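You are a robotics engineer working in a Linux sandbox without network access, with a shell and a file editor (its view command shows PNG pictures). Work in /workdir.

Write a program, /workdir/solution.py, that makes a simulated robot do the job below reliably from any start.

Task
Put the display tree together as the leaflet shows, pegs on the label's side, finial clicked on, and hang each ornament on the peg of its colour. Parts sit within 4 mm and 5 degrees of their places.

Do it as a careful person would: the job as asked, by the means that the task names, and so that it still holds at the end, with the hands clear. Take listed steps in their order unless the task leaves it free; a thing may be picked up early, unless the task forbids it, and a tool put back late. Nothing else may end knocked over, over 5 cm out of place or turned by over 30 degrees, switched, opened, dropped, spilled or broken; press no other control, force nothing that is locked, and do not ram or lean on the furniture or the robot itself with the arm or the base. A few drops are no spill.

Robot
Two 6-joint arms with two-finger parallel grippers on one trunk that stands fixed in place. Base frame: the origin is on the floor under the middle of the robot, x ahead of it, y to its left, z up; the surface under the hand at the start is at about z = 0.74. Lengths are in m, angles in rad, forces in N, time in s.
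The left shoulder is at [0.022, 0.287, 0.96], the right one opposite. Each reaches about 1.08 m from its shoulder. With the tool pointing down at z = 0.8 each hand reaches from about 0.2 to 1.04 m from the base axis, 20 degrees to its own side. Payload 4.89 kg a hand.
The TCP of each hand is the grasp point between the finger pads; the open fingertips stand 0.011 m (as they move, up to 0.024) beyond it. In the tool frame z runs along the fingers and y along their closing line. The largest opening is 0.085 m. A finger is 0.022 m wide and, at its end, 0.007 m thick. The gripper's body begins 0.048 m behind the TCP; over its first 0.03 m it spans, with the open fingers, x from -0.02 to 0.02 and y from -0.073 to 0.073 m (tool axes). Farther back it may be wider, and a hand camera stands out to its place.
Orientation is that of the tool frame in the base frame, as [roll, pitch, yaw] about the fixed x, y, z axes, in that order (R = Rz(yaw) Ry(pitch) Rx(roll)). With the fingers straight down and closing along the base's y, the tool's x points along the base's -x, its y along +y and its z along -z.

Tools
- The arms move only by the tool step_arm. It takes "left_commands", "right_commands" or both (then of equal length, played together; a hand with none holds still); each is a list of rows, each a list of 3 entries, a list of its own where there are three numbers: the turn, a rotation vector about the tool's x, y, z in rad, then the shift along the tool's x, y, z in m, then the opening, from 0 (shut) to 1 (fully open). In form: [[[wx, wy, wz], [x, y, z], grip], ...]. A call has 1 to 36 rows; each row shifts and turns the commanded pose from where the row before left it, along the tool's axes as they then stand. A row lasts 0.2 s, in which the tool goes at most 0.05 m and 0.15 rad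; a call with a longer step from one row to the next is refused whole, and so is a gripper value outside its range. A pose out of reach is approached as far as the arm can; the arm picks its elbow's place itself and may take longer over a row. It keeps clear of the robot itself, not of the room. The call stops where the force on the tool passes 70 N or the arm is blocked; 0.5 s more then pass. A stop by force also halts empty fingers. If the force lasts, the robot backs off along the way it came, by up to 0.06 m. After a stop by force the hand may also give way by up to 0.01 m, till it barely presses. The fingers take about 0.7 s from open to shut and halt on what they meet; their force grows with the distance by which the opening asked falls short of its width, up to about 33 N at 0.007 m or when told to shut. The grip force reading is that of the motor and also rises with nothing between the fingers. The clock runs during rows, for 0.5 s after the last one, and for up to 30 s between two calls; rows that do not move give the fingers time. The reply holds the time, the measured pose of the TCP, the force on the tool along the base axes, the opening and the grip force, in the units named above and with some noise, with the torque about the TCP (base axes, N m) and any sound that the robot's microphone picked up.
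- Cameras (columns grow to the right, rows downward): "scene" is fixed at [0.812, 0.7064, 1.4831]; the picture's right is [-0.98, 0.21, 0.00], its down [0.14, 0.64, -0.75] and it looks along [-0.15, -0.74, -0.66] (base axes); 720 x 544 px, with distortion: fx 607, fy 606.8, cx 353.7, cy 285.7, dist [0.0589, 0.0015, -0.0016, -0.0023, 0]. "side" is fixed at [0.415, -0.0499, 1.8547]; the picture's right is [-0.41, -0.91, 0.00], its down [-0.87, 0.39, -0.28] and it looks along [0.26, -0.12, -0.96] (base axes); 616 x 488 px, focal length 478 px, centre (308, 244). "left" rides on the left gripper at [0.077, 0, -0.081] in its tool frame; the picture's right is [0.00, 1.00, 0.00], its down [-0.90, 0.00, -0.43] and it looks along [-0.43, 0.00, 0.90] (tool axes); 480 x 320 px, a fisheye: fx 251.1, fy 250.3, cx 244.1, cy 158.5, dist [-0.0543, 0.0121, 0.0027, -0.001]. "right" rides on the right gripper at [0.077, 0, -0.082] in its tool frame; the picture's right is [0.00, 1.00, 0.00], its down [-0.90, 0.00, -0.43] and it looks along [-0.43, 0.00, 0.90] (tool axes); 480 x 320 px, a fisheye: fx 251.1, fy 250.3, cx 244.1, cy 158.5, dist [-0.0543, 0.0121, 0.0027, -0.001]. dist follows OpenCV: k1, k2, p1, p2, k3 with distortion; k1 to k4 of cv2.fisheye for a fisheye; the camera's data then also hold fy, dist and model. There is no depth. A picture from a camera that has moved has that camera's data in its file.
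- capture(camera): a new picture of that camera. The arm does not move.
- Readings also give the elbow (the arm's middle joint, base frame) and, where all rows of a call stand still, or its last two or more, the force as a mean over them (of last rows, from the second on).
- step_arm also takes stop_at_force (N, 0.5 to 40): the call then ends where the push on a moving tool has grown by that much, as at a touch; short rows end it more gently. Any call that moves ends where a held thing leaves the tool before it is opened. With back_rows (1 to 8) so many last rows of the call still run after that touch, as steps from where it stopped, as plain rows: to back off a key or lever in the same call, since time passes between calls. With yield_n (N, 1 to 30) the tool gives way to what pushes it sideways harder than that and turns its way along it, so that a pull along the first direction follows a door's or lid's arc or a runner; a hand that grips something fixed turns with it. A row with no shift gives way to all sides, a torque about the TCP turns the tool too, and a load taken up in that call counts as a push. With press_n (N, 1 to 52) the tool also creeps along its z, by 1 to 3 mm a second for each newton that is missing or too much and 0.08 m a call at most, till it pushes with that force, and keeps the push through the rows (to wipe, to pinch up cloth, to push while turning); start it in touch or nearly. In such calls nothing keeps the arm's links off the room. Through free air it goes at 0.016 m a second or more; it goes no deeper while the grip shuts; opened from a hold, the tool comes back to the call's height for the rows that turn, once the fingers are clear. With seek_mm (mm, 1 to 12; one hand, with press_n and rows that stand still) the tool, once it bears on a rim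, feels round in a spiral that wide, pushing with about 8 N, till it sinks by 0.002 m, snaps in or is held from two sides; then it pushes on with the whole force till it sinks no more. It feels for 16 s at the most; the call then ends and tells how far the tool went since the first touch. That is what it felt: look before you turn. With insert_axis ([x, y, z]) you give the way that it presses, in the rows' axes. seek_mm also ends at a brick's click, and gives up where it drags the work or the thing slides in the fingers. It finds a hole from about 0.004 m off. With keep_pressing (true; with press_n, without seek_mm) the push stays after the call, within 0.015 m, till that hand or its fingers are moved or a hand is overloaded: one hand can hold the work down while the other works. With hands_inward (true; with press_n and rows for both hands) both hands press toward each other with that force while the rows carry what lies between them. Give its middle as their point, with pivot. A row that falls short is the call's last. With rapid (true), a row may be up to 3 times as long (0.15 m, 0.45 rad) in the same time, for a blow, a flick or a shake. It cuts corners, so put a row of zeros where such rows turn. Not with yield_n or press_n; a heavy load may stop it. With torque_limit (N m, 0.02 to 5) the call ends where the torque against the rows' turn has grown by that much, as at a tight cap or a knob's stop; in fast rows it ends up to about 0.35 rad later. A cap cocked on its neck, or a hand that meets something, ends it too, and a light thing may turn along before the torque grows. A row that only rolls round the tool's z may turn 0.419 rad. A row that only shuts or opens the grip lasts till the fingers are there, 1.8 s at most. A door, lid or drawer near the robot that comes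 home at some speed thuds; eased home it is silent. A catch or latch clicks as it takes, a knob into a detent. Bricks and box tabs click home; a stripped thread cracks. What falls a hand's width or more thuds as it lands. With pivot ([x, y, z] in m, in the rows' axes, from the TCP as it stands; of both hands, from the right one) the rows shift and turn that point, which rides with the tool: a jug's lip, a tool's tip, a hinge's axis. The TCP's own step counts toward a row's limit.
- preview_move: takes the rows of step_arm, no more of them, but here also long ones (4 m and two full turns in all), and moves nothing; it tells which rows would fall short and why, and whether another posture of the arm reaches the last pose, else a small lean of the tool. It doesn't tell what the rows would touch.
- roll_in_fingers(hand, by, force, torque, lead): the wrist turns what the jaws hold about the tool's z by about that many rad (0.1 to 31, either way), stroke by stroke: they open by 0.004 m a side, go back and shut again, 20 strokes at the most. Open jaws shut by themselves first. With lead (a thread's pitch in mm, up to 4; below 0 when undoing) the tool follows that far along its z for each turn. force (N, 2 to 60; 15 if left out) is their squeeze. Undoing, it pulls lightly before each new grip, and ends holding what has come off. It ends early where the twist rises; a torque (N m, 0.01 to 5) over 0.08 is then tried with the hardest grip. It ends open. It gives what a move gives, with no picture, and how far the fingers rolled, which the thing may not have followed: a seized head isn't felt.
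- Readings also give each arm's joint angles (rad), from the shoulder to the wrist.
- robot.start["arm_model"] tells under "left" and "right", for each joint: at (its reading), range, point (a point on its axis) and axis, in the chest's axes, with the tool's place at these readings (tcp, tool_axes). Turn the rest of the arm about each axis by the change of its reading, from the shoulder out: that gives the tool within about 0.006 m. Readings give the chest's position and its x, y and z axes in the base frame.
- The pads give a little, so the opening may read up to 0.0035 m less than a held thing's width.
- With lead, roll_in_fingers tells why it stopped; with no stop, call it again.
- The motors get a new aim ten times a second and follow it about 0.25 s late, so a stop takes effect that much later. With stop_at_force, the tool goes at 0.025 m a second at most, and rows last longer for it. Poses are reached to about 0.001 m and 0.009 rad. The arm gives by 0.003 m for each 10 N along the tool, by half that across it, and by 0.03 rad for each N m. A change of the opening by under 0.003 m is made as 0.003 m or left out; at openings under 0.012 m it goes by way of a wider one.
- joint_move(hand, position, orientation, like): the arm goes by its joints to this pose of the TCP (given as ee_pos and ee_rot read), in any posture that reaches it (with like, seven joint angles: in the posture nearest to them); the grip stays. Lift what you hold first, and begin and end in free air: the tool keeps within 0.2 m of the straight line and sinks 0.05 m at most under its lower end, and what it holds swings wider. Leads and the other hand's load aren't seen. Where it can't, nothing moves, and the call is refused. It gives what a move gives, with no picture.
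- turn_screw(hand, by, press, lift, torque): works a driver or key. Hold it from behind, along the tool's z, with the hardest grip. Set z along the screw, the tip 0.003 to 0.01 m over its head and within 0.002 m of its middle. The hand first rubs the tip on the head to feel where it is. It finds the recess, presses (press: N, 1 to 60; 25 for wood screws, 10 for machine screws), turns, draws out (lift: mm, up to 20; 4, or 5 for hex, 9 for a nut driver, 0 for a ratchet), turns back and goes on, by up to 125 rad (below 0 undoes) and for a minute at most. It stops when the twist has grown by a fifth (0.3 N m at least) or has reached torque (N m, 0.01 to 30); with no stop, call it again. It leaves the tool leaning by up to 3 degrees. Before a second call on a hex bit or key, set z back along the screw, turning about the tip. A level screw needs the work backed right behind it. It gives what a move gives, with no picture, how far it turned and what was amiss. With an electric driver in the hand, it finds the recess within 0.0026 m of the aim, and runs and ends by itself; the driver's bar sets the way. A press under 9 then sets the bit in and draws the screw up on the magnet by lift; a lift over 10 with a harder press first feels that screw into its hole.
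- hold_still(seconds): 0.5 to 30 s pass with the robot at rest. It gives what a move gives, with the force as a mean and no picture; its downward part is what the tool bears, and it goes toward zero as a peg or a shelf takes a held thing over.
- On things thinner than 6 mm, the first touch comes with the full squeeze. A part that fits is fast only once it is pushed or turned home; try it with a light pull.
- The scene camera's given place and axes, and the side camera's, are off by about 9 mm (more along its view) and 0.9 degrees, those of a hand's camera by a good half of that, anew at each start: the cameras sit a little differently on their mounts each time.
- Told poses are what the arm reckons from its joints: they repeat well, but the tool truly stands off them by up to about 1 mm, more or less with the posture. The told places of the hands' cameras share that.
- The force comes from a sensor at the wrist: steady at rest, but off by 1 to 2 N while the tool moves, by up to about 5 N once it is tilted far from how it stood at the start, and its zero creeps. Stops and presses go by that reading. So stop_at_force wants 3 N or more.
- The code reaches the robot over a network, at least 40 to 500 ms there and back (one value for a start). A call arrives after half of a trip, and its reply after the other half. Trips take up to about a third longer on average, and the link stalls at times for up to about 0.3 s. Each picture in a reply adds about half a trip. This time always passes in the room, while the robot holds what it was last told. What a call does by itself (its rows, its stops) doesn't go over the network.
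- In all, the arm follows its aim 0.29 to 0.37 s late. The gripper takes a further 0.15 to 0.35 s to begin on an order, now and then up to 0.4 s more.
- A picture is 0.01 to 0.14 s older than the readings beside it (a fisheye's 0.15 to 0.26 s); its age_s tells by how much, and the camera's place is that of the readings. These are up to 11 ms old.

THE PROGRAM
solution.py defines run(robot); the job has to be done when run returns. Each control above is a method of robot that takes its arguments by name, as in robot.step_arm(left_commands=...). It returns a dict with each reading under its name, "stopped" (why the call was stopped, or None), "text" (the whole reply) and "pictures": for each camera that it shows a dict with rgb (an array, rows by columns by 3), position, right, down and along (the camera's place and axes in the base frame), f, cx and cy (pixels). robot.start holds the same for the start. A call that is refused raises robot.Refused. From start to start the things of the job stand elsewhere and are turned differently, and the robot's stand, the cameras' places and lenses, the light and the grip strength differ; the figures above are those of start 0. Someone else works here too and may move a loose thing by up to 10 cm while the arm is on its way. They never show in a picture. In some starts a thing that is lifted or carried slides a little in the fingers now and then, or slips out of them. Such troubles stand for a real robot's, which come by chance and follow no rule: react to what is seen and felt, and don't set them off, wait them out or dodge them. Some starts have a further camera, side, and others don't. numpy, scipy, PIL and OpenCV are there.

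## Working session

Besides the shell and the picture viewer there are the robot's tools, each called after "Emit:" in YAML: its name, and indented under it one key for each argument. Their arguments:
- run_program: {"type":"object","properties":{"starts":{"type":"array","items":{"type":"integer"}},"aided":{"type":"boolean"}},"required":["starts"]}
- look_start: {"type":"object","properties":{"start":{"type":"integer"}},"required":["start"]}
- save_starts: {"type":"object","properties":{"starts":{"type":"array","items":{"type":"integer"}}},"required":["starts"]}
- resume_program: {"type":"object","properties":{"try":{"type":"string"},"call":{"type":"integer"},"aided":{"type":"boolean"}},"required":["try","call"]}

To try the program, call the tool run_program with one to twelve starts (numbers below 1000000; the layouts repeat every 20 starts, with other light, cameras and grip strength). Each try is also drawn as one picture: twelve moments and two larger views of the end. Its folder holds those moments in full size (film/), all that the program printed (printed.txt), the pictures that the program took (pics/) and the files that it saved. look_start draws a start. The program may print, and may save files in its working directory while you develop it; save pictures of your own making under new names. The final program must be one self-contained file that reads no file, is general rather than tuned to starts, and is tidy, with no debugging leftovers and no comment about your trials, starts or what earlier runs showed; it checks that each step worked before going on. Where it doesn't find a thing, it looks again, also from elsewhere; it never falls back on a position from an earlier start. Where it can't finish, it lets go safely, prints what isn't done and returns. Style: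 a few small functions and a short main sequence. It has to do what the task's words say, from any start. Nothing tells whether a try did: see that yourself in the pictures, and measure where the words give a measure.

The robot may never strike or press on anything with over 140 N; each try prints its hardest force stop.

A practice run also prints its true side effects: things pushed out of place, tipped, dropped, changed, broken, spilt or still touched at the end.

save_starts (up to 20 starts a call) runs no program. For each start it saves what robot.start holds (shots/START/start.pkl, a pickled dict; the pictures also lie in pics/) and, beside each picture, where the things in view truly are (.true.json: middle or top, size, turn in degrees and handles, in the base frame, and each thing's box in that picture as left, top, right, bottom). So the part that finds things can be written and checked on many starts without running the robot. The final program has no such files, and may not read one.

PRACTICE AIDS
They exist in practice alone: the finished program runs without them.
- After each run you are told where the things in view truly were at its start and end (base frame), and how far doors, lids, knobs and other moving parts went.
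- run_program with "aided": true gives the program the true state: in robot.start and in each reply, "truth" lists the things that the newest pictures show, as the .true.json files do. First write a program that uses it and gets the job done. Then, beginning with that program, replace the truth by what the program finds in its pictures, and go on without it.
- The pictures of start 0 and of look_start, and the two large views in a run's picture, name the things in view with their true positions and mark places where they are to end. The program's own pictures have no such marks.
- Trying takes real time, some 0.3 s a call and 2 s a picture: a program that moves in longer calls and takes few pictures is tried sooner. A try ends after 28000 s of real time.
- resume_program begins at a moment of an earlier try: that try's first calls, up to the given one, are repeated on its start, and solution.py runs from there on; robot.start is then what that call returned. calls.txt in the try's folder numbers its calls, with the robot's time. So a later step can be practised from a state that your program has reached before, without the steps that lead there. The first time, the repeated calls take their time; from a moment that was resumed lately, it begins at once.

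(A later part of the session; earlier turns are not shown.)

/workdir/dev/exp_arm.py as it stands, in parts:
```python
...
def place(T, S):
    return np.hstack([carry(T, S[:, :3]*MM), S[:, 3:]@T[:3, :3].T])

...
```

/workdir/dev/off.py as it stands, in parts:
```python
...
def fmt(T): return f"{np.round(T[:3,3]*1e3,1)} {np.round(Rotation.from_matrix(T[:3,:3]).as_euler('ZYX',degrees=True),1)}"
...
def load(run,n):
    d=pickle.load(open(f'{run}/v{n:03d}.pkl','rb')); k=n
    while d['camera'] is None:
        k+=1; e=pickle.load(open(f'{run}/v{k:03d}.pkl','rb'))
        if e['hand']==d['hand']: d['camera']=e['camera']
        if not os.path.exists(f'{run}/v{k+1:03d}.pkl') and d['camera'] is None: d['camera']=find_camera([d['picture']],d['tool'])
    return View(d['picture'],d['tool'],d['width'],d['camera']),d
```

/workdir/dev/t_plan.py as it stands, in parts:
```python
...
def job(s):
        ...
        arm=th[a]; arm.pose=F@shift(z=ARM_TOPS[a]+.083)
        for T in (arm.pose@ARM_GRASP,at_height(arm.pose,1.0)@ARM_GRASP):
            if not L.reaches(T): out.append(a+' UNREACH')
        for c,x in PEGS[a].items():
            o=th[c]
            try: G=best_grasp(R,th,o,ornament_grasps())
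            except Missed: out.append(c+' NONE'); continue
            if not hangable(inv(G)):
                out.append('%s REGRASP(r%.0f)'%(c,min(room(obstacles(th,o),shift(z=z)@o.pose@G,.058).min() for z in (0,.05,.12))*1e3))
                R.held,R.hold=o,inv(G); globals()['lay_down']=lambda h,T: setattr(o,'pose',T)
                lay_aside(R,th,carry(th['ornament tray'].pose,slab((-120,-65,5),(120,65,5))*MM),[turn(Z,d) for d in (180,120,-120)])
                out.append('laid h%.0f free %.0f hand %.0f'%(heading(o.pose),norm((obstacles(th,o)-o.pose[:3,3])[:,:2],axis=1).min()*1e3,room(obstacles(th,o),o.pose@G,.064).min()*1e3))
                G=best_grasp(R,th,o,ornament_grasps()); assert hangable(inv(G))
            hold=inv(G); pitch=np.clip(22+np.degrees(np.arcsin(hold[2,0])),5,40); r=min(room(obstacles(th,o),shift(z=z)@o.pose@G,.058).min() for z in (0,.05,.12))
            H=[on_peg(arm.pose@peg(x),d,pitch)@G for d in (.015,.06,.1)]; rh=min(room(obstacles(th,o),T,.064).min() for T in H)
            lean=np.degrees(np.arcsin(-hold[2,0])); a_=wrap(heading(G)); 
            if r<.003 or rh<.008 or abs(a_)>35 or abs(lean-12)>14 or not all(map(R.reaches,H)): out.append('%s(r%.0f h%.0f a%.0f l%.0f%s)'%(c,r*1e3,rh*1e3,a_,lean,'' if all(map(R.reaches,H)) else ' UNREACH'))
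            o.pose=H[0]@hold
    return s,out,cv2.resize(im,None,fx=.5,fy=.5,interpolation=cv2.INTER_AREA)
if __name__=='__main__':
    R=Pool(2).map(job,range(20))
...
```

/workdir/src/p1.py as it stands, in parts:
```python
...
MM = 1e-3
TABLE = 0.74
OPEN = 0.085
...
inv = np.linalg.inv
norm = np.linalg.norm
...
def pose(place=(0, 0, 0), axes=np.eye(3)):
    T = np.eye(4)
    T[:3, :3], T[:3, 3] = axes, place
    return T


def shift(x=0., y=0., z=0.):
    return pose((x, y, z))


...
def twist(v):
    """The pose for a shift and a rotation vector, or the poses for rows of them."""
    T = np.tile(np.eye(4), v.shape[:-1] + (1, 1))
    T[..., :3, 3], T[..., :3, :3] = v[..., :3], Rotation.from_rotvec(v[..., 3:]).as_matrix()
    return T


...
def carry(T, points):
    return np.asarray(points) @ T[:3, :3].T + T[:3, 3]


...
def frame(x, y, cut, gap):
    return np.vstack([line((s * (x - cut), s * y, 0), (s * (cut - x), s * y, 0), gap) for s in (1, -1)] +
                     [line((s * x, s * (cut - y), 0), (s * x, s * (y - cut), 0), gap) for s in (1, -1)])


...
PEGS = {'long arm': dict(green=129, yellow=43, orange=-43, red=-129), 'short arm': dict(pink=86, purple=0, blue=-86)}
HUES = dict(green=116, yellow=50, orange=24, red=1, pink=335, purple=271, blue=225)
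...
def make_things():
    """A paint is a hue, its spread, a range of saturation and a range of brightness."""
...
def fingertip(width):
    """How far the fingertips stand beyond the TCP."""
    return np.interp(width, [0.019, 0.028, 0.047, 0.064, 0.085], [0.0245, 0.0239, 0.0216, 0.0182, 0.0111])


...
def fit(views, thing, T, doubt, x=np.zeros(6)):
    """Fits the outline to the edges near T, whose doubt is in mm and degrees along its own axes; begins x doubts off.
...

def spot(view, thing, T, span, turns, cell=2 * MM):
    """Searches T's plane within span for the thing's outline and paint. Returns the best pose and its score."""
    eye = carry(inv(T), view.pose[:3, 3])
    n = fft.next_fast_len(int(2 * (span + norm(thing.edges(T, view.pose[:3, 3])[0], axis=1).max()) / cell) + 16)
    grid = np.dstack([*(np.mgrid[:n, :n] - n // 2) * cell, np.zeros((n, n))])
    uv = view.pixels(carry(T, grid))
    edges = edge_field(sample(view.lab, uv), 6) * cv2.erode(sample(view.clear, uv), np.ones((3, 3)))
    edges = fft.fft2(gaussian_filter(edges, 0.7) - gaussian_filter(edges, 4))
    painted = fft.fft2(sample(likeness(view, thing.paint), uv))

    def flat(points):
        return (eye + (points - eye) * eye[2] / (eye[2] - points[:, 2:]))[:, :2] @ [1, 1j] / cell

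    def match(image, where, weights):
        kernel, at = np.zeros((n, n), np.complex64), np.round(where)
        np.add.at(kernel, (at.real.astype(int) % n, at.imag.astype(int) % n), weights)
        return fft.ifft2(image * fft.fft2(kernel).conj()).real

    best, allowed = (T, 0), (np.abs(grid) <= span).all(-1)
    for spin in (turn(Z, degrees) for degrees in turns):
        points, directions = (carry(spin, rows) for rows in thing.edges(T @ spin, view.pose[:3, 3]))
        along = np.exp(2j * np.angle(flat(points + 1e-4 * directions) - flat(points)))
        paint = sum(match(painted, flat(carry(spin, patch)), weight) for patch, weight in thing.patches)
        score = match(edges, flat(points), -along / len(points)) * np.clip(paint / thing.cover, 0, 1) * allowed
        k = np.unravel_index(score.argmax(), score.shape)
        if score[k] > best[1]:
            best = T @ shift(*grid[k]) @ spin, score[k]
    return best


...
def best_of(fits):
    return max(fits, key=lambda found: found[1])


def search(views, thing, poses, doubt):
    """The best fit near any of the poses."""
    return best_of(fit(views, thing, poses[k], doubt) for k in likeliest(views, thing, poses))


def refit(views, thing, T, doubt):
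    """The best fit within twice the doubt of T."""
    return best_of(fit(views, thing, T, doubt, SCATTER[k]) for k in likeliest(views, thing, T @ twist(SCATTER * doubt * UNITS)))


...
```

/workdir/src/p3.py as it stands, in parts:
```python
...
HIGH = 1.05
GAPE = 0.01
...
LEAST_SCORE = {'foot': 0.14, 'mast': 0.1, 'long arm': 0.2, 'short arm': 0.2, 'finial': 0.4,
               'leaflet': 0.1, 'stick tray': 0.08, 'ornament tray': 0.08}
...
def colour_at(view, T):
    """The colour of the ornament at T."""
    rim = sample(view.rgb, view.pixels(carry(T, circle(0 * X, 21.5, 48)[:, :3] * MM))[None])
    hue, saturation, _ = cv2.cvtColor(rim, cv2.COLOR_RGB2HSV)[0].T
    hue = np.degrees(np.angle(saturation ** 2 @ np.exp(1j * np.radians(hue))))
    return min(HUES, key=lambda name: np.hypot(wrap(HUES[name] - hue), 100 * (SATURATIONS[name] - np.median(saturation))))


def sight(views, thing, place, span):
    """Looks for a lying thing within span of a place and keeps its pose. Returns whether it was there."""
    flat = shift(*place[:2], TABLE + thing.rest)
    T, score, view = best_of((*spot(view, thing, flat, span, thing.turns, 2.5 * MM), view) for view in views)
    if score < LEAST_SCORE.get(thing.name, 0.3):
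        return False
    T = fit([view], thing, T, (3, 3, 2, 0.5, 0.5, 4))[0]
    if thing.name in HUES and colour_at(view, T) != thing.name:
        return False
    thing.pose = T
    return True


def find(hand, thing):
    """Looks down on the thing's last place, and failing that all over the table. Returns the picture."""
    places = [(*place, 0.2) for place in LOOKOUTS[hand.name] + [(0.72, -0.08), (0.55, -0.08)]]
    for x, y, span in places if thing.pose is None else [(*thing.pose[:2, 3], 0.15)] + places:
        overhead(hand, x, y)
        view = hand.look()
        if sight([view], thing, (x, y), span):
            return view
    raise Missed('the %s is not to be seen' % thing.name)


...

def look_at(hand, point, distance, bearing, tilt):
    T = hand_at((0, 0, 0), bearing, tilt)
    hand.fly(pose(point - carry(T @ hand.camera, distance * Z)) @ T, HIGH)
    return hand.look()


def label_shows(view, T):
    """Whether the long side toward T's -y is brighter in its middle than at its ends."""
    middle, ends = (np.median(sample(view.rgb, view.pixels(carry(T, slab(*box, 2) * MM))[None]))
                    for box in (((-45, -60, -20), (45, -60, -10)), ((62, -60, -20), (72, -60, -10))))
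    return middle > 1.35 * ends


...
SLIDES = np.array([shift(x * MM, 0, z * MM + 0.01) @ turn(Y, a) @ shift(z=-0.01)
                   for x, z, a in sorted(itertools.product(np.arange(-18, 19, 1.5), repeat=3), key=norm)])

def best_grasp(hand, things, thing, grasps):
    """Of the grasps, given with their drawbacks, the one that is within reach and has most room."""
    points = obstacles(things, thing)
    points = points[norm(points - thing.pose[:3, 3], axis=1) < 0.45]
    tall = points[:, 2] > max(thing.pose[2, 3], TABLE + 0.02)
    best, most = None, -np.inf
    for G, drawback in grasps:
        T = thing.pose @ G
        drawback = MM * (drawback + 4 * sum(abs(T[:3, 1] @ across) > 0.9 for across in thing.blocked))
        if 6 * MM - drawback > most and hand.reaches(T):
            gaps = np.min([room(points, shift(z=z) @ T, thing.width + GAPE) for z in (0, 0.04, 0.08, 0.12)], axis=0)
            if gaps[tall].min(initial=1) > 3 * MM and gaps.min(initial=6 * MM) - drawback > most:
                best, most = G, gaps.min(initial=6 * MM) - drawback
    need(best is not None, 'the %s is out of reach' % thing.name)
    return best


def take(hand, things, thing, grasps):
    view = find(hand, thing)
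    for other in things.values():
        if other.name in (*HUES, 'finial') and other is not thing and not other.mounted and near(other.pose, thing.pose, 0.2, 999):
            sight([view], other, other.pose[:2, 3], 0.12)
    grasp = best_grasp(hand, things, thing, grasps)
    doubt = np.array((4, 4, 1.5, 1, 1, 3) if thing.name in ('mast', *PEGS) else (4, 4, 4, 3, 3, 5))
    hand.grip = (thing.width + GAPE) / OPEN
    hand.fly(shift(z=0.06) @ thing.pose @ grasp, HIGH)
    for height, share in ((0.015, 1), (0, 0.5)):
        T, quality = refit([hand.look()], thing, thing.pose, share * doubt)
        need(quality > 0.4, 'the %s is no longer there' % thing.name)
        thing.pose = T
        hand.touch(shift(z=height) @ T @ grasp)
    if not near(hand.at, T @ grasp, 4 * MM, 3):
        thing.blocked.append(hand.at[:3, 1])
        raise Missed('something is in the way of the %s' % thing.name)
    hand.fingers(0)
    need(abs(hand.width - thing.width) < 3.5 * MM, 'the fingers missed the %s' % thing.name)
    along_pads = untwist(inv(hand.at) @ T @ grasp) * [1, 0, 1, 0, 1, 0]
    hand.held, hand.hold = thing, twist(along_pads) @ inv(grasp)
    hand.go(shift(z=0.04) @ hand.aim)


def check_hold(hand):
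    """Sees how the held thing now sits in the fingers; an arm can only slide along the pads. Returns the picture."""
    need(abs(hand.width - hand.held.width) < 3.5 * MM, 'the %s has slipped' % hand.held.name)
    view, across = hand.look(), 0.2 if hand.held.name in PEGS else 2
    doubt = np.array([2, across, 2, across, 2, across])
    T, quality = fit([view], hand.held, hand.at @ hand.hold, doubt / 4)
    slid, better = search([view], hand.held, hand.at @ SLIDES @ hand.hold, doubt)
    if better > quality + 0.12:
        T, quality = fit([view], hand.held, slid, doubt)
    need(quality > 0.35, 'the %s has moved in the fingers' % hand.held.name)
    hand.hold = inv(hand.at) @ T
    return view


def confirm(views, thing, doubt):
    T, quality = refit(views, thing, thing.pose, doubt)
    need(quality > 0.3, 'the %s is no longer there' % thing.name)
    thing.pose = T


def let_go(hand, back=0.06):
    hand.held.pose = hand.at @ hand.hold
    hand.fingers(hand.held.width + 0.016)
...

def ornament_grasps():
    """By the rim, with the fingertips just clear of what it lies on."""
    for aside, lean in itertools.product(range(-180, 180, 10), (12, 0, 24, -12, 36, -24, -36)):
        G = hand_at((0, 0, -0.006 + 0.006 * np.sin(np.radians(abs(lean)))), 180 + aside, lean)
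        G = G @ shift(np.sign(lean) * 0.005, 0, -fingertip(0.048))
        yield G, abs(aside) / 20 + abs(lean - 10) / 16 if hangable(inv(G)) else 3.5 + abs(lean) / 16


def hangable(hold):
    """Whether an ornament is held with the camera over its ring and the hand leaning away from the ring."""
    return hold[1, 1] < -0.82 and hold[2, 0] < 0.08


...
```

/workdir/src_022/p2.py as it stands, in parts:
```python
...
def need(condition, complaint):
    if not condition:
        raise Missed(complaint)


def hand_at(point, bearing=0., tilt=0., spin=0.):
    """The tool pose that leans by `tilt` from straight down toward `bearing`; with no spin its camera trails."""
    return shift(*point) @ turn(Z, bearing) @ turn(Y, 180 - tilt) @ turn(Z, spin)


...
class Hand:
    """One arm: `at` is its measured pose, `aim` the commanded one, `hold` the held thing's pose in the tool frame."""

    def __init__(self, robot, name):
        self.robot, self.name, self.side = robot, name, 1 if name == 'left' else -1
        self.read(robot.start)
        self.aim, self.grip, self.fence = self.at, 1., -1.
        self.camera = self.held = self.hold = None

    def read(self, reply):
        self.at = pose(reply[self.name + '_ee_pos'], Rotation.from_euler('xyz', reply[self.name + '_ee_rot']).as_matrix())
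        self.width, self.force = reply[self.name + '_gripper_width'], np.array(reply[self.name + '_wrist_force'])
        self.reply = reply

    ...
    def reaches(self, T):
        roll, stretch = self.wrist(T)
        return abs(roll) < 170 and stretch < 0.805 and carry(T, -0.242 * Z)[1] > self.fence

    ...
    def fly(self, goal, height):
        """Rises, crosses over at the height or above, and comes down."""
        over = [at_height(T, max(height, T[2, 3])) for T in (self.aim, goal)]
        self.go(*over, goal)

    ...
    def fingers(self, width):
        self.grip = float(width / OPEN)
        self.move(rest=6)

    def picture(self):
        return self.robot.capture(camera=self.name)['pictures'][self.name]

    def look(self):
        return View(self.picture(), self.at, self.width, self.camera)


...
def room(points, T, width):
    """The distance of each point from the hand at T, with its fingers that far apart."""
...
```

View /workdir/view/a.png

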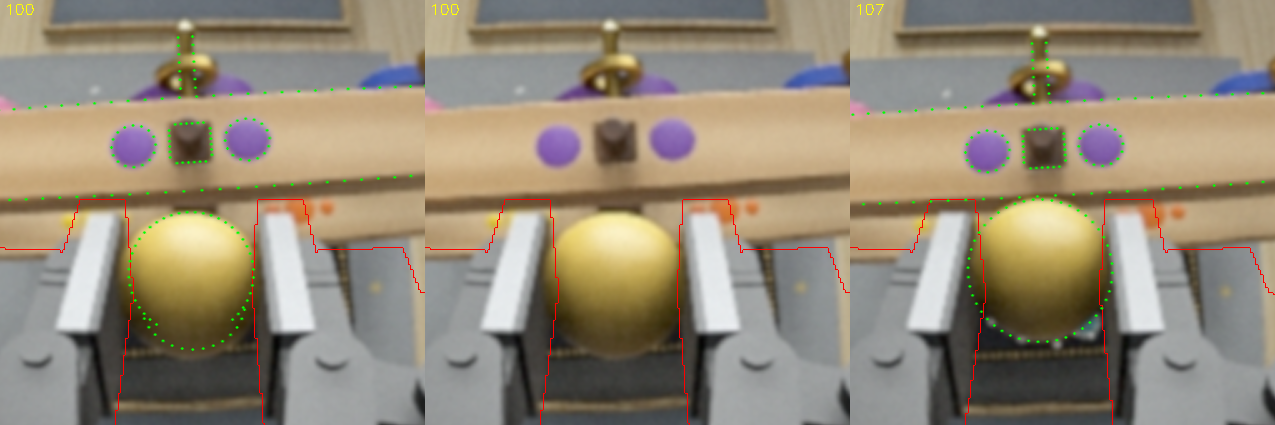

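```bash
cd /workdir; grep -n 'width' src/p3.py | cut -c1-170; grep -n 'width' src/p1.py | cut -c1-150
```

```text
65:    views = [View(*shot, hand.width, hand.camera) for shot in shots]
118:            gaps = np.min([room(points, shift(z=z) @ T, thing.width + GAPE) for z in (0, 0.04, 0.08, 0.12)], axis=0)
132:    hand.grip = (thing.width + GAPE) / OPEN
143:    need(abs(hand.width - thing.width) < 3.5 * MM, 'the fingers missed the %s' % thing.name)
151:    need(abs(hand.width - hand.held.width) < 3.5 * MM, 'the %s has slipped' % hand.held.name)
171:    hand.fingers(hand.held.width + 0.016)
195:    if hand.held and hand.width > hand.held.width - 6 * MM:
199:    hand.fingers(max(hand.width, 0.045))
210:        need(hand.width > hand.held.width - 3.5 * MM, 'the %s has slipped' % hand.held.name)
348:        need(abs(hand.width - mast.width) < 3.5 * MM, 'the fingers missed the mast')
455:    hand.grip = (arm.width + GAPE) / OPEN
461:    hand.fingers(arm.width + GAPE)
184:    `body` is its points for keeping clear of it, `turns` the headings to try for it, `width` its width in the fingers,
188:    def __init__(self, name, outline, rest=0, paint=None, on=None, off=None, body=(), turns=(0,), width=0, cover=0.6):
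192:        self.turns, self.width, self.pose, self.mounted, self.blocked = turns, width * MM, None, False, []
244:def fingertip(width):
246:    return np.interp(width, [0.019, 0.028, 0.047, 0.064, 0.085], [0.0245, 0.0239, 0.0216, 0.0182, 0.0111])
252:    def __init__(self, picture, tool, width, camera):
259:        tip, gap = fingertip(width), width / 2 - 0.0005
```

```bash
cd /workdir; cat > dev/ed.py <<'E'
def sub(f,a,b,n=1):
    s=open(f).read(); assert s.count(a)==n,(s.count(a),a); open(f,'w').write(s.replace(a,b))
p1,p2,p3=['/workdir/src/p%d.py'%k for k in (1,2,3)]
E
python3 - <<'E'
exec(open('/workdir/dev/ed.py').read())
sub(p3,'''def best_grasp(''','''def girth(thing, G):
    """The thing's width in the fingers with the grasp G; an ornament may also be taken from rim to ring."""
    return thing.width + 19 * MM * (thing.name in HUES and abs(G[0, 1]) > 0.9)


def best_grasp(''')
sub(p3,"room(points, shift(z=z) @ T, thing.width + GAPE)","room(points, shift(z=z) @ T, girth(thing, G) + GAPE)")
sub(p3,"    hand.grip = (thing.width + GAPE) / OPEN\n    hand.fly(shift(z=0.06)","    hand.grip = (girth(thing, grasp) + GAPE) / OPEN\n    hand.fly(shift(z=0.06)")
sub(p3,"need(abs(hand.width - thing.width) < 3.5 * MM","need(abs(hand.width - girth(thing, grasp)) < 3.5 * MM")
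sub(p3,"hand.held, hand.hold = thing, twist(along_pads) @ inv(grasp)","hand.held, hand.hold, hand.span = thing, twist(along_pads) @ inv(grasp), hand.width")
sub(p3,"hand.fingers(hand.held.width + 0.016)","hand.fingers(min(hand.span + 0.016, OPEN))")
sub(p3,"if hand.held and hand.width > hand.held.width - 6 * MM:","if hand.held and hand.width > hand.span / 2:")
sub(p3,"need(hand.width > hand.held.width - 3.5 * MM,","need(hand.width > hand.span - 3.5 * MM,")
sub(p2,"self.camera = self.held = self.hold = None","self.camera = self.held = self.hold = self.span = None")
sub(p2,'''"""One arm: `at` is its measured pose, `aim` the commanded one, `hold` the held thing's pose in the tool frame."""''','''"""One arm: `at` is its measured pose and `aim` the commanded one; its wrist stays to the left of `fence`.

    `hold` is the pose of the thing `held` in the tool frame, and `span` the opening that it was gripped with.
    """''')
s=open(p3).read(); a=s.index('def check_hold'); b=s.index('def confirm')
s=s[:a]+'''def check_hold(hand):
    """Sees how the held thing now sits in the fingers. Returns the picture.

    An arm can only slide along the pads; of the finial only the ball shows, which tells nothing of a turn.
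    """
    thing, held = hand.held, hand.at @ hand.hold
    need(abs(hand.width - hand.span) < 3.5 * MM, 'the %s has slipped' % thing.name)
    view, across = hand.look(), 0.2 if thing.name in PEGS else 2
    doubt = np.array([2, across, 2, across, 2, across])
    T, quality = fit([view], thing, held, doubt / 4)
    if thing.name == 'finial':
        slid, better = refit([view], thing, held, (4, 4, 1.5, 0.1, 0.1, 0.1))
    else:
        slid, better = search([view], thing, hand.at @ SLIDES @ hand.hold, doubt)
    if better > quality + 0.12:
        T, quality = slid, better
    need(quality > 0.35, 'the %s has moved in the fingers' % thing.name)
    hand.hold = inv(hand.at) @ T
    return view


'''+s[b:]
a=s.index('def ornament_grasps'); b=s.index('def hangable')
s=s[:a]+'''def ornament_grasps():
    """Across the disc clear of the ring, or from rim to ring, with the fingertips just clear of what it lies on."""
    sides = [(aside + back, 0, -6) for back in (0, 180) for aside in range(-40, 41, 10)] + [(90, 9.5, -7.5), (-90, 9.5, -7.5)]
    for (aside, x, z), lean in itertools.product(sides, (12, 0, 24, -12, 36, -24)):
        G = hand_at(np.array([x, 0, z + 6 * np.sin(np.radians(abs(lean)))]) * MM, 180 + aside, lean)
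        G = G @ shift(np.sign(lean) * 0.005, 0, -fingertip((48 + 2 * x) * MM))
        yield G, abs(aside) / 20 + abs(lean - 10) / 16 if hangable(inv(G)) else 3.5 + abs(lean) / 16 + x / 6


'''+s[b:]
a=s.index('def look_at'); b=s.index('def label_shows')
s=s[:a]+'''def look_at(hand, point, distance, bearing, tilt):
    """Takes a picture of a point toward the bearing, or as nearly so as the hand reaches."""
    leans = [hand_at((0, 0, 0), share * bearing, tilt) for share in np.linspace(1, 0, 10)]
    poses = [pose(point - carry(T @ hand.camera, distance * Z)) @ T for T in leans]
    hand.fly(next(filter(hand.reaches, poses), poses[0]), HIGH)
    return hand.look()


'''+s[b:]
a=s.index('    flat = shift(*place[:2], TABLE + thing.rest)'); b=s.index('def find(')
s=s[:a]+'''    flat, others = shift(*place[:2], TABLE + thing.rest), []
    while len(others) < 4:
        T, score, view = best_of((*spot(view, thing, flat, span, thing.turns, others), view) for view in views)
        if score < LEAST_SCORE.get(thing.name, 0.3):
            break
        T = fit([view], thing, T, (3, 3, 2, 0.5, 0.5, 4))[0]
        if thing.name not in HUES or colour_at(view, T) == thing.name:
            thing.pose = T
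            return True
        others.append(T[:3, 3])
    return False


'''+s[b:]
open(p3,'w').write(s)
sub(p1,'''def spot(view, thing, T, span, turns, cell=2 * MM):
    """Searches T's plane within span for the thing's outline and paint. Returns the best pose and its score."""
    eye = carry(inv(T), view.pose[:3, 3])
''','''def spot(view, thing, T, span, turns, others=()):
    """Searches T's plane within span, but not where others lie, for the thing's outline and paint.

    Returns the best pose and its score.
    """
    eye, cell = carry(inv(T), view.pose[:3, 3]), (2.5 if span > 0.05 else 2) * MM
''')
sub(p1,'''    for spin in (turn(Z, degrees) for degrees in turns):''','''    for place in others:
        allowed &= norm(carry(T, grid) - place, axis=-1) > 0.03
    for spin in (turn(Z, degrees) for degrees in turns):''')
E
cat > dev/t_fin.py <<'E'
exec(open('/workdir/dev/off.py').read())
th=make_things()['finial']
for run in sorted(glob.glob('/workdir/runs/02[0-3]*')):
    for n,name,T,P,q,doubt in pickle.load(open(run+'/fits.pkl','rb')):
        if name=='finial' and T[2,3]>.9 and abs(doubt[0]-.5)<.01:
            v,d=load(run,n); t=np.array(d['truth']['gold finial']['centre'])+[0,0,.0017]
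            R,r=refit([v],th,T,(4,4,1.5,.1,.1,.1))
            print(run[-11:],'prior',np.round((P[:3,3]-t)*1e3,1),'%.2f'%q,'refit',np.round((R[:3,3]-t)*1e3,1),'%.2f'%r)
E
python3 dev/t_fin.py
python3 - <<'E'
exec(open('/workdir/dev/off.py').read()); exec(open('/workdir/src/p2.py').read()); exec(open('/workdir/src/p3.py').read())
th=make_things(); vs=[load('runs/023_start39',n)[0] for n in (1,2)]
_s=spot
def spot(*a):
    r=_s(*a); print(fmt(r[0]),round(r[1],2)); return r
print(sight(vs,th['pink'],(.695,-.35),.28),fmt(th['pink'].pose))
E
```

```text
021_start24 prior [ 0.6 -0.3 -0.2] 0.67 refit [ 0.7 -0.1  0.2] 0.67
021_start27 prior [ 0.4 -1.2  2. ] 0.68 refit [ 0.4 -1.1  2.4] 0.68
021_start28 prior [-0.3  0.   0.4] 0.63 refit [-0.3  0.   0.8] 0.60
022_start23 prior [ 0.2 -0.4 -1. ] 0.60 refit [ 0.2 -0.4 -0.9] 0.61
022_start24 prior [ 0.3  0.1 -1.2] 0.68 refit [ 0.4  0.2 -0.8] 0.71
022_start25 prior [ 0.7 -0.8 -2.7] 0.41 refit [ 0.7 -0.5 -2.6] 0.43
022_start26 prior [-0.1 -0.3  2.1] 0.66 refit [-0.1 -0.4  1.8] 0.66
022_start27 prior [-0.4 -1.4  1.5] 0.66 refit [-0.4 -1.4  1.5] 0.69
022_start29 prior [-0.7 -0.2  1.1] 0.61 refit [-0.7 -0.2  1.2] 0.61
023_start25 prior [0.5 0.3 1. ] 0.61 refit [0.4 0.1 0.9] 0.69
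023_start30 prior [ 0.3 -0.3  0.8] 0.67 refit [ 0.3 -0.3  1.1] 0.70
023_start31 prior [ 0.4 -0.1  0.8] 0.57 refit [ 0.4 -0.   1.2] 0.58
023_start32 prior [ 0.5 -1.1  0.5] 0.65 refit [ 0.5 -1.   0.8] 0.67
023_start33 prior [ 0.2 -3.6 -1.9] 0.07 refit [ 0.3 -1.5 -2. ] 0.48
023_start33 prior [ 0.1 -0.4  0.7] 0.60 refit [ 0.1 -0.2  1.1] 0.60
023_start34 prior [ 0.3 -2.5 -1.5] -0.00 refit [ 0.3 -1.1 -1.3] 0.49
023_start35 prior [0.3 0.1 0.8] 0.69 refit [ 0.4 -0.   1.2] 0.71
023_start37 prior [-0.8 -1.6 -0.7] 0.64 refit [-0.7 -1.6 -0.4] 0.67
023_start38 prior [-0.1 -0.6  0.6] 0.54 refit [-0.1 -0.6  0.6] 0.57
[ 657.5 -407.5  752. ] [0. 0. 0.] 0.53
[ 660. -410.  752.] [10.  0.  0.] 0.42
[ 860. -455.  752.] [-160.    0.    0.] 0.5
[ 860. -455.  752.] [-160.    0.    0.] 0.41
True [ 860.5 -455.2  752.1] [-160.2   -0.     0. ]
```

```bash
cd /workdir; ./build.sh src/p1.py src/p2.py src/p3.py dev/hooks.py; sed -i 's/^if __name__/if __name__/; s/room(obstacles(th,o),shift(z=z)@o.pose@G,.058)/room(obstacles(th,o),shift(z=z)@o.pose@G,girth(o,G)+.01)/g; s/REGRASP(r%.0f).%(c,/REGRASP(a%.0f r%.0f)\x27%(c,heading(G),/' dev/t_plan.py; sed -i 's/(.015,.06,.1)/(.015,.06)/' dev/t_plan.py; python3 dev/t_plan.py | sed 's/^\([0-9]*\).*s)/\1/' | grep ';'
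```

```text
1141 solution.py
2; pink REGRASP(a-40 r15); laid h-120 free 104 hand 59
3; pink REGRASP(a-140 r6); laid h180 free 104 hand 54
4; orange REGRASP(a-40 r18); laid h180 free 80 hand 31
5; green REGRASP(a90 r18); laid h120 free 53 hand 19
9; pink REGRASP(a-140 r9); laid h180 free 104 hand 55
14; green REGRASP(a40 r8); laid h180 free 66 hand 24; orange REGRASP(a-40 r17); laid h180 free 80 hand 33; pink REGRASP(a90 r21); laid h180 free 104 hand 42
17; pink REGRASP(a-20 r12); laid h180 free 104 hand 55
19; orange(r9 h8 a-20 l11); pink REGRASP(a10 r8); laid h180 free 104 hand 61
```

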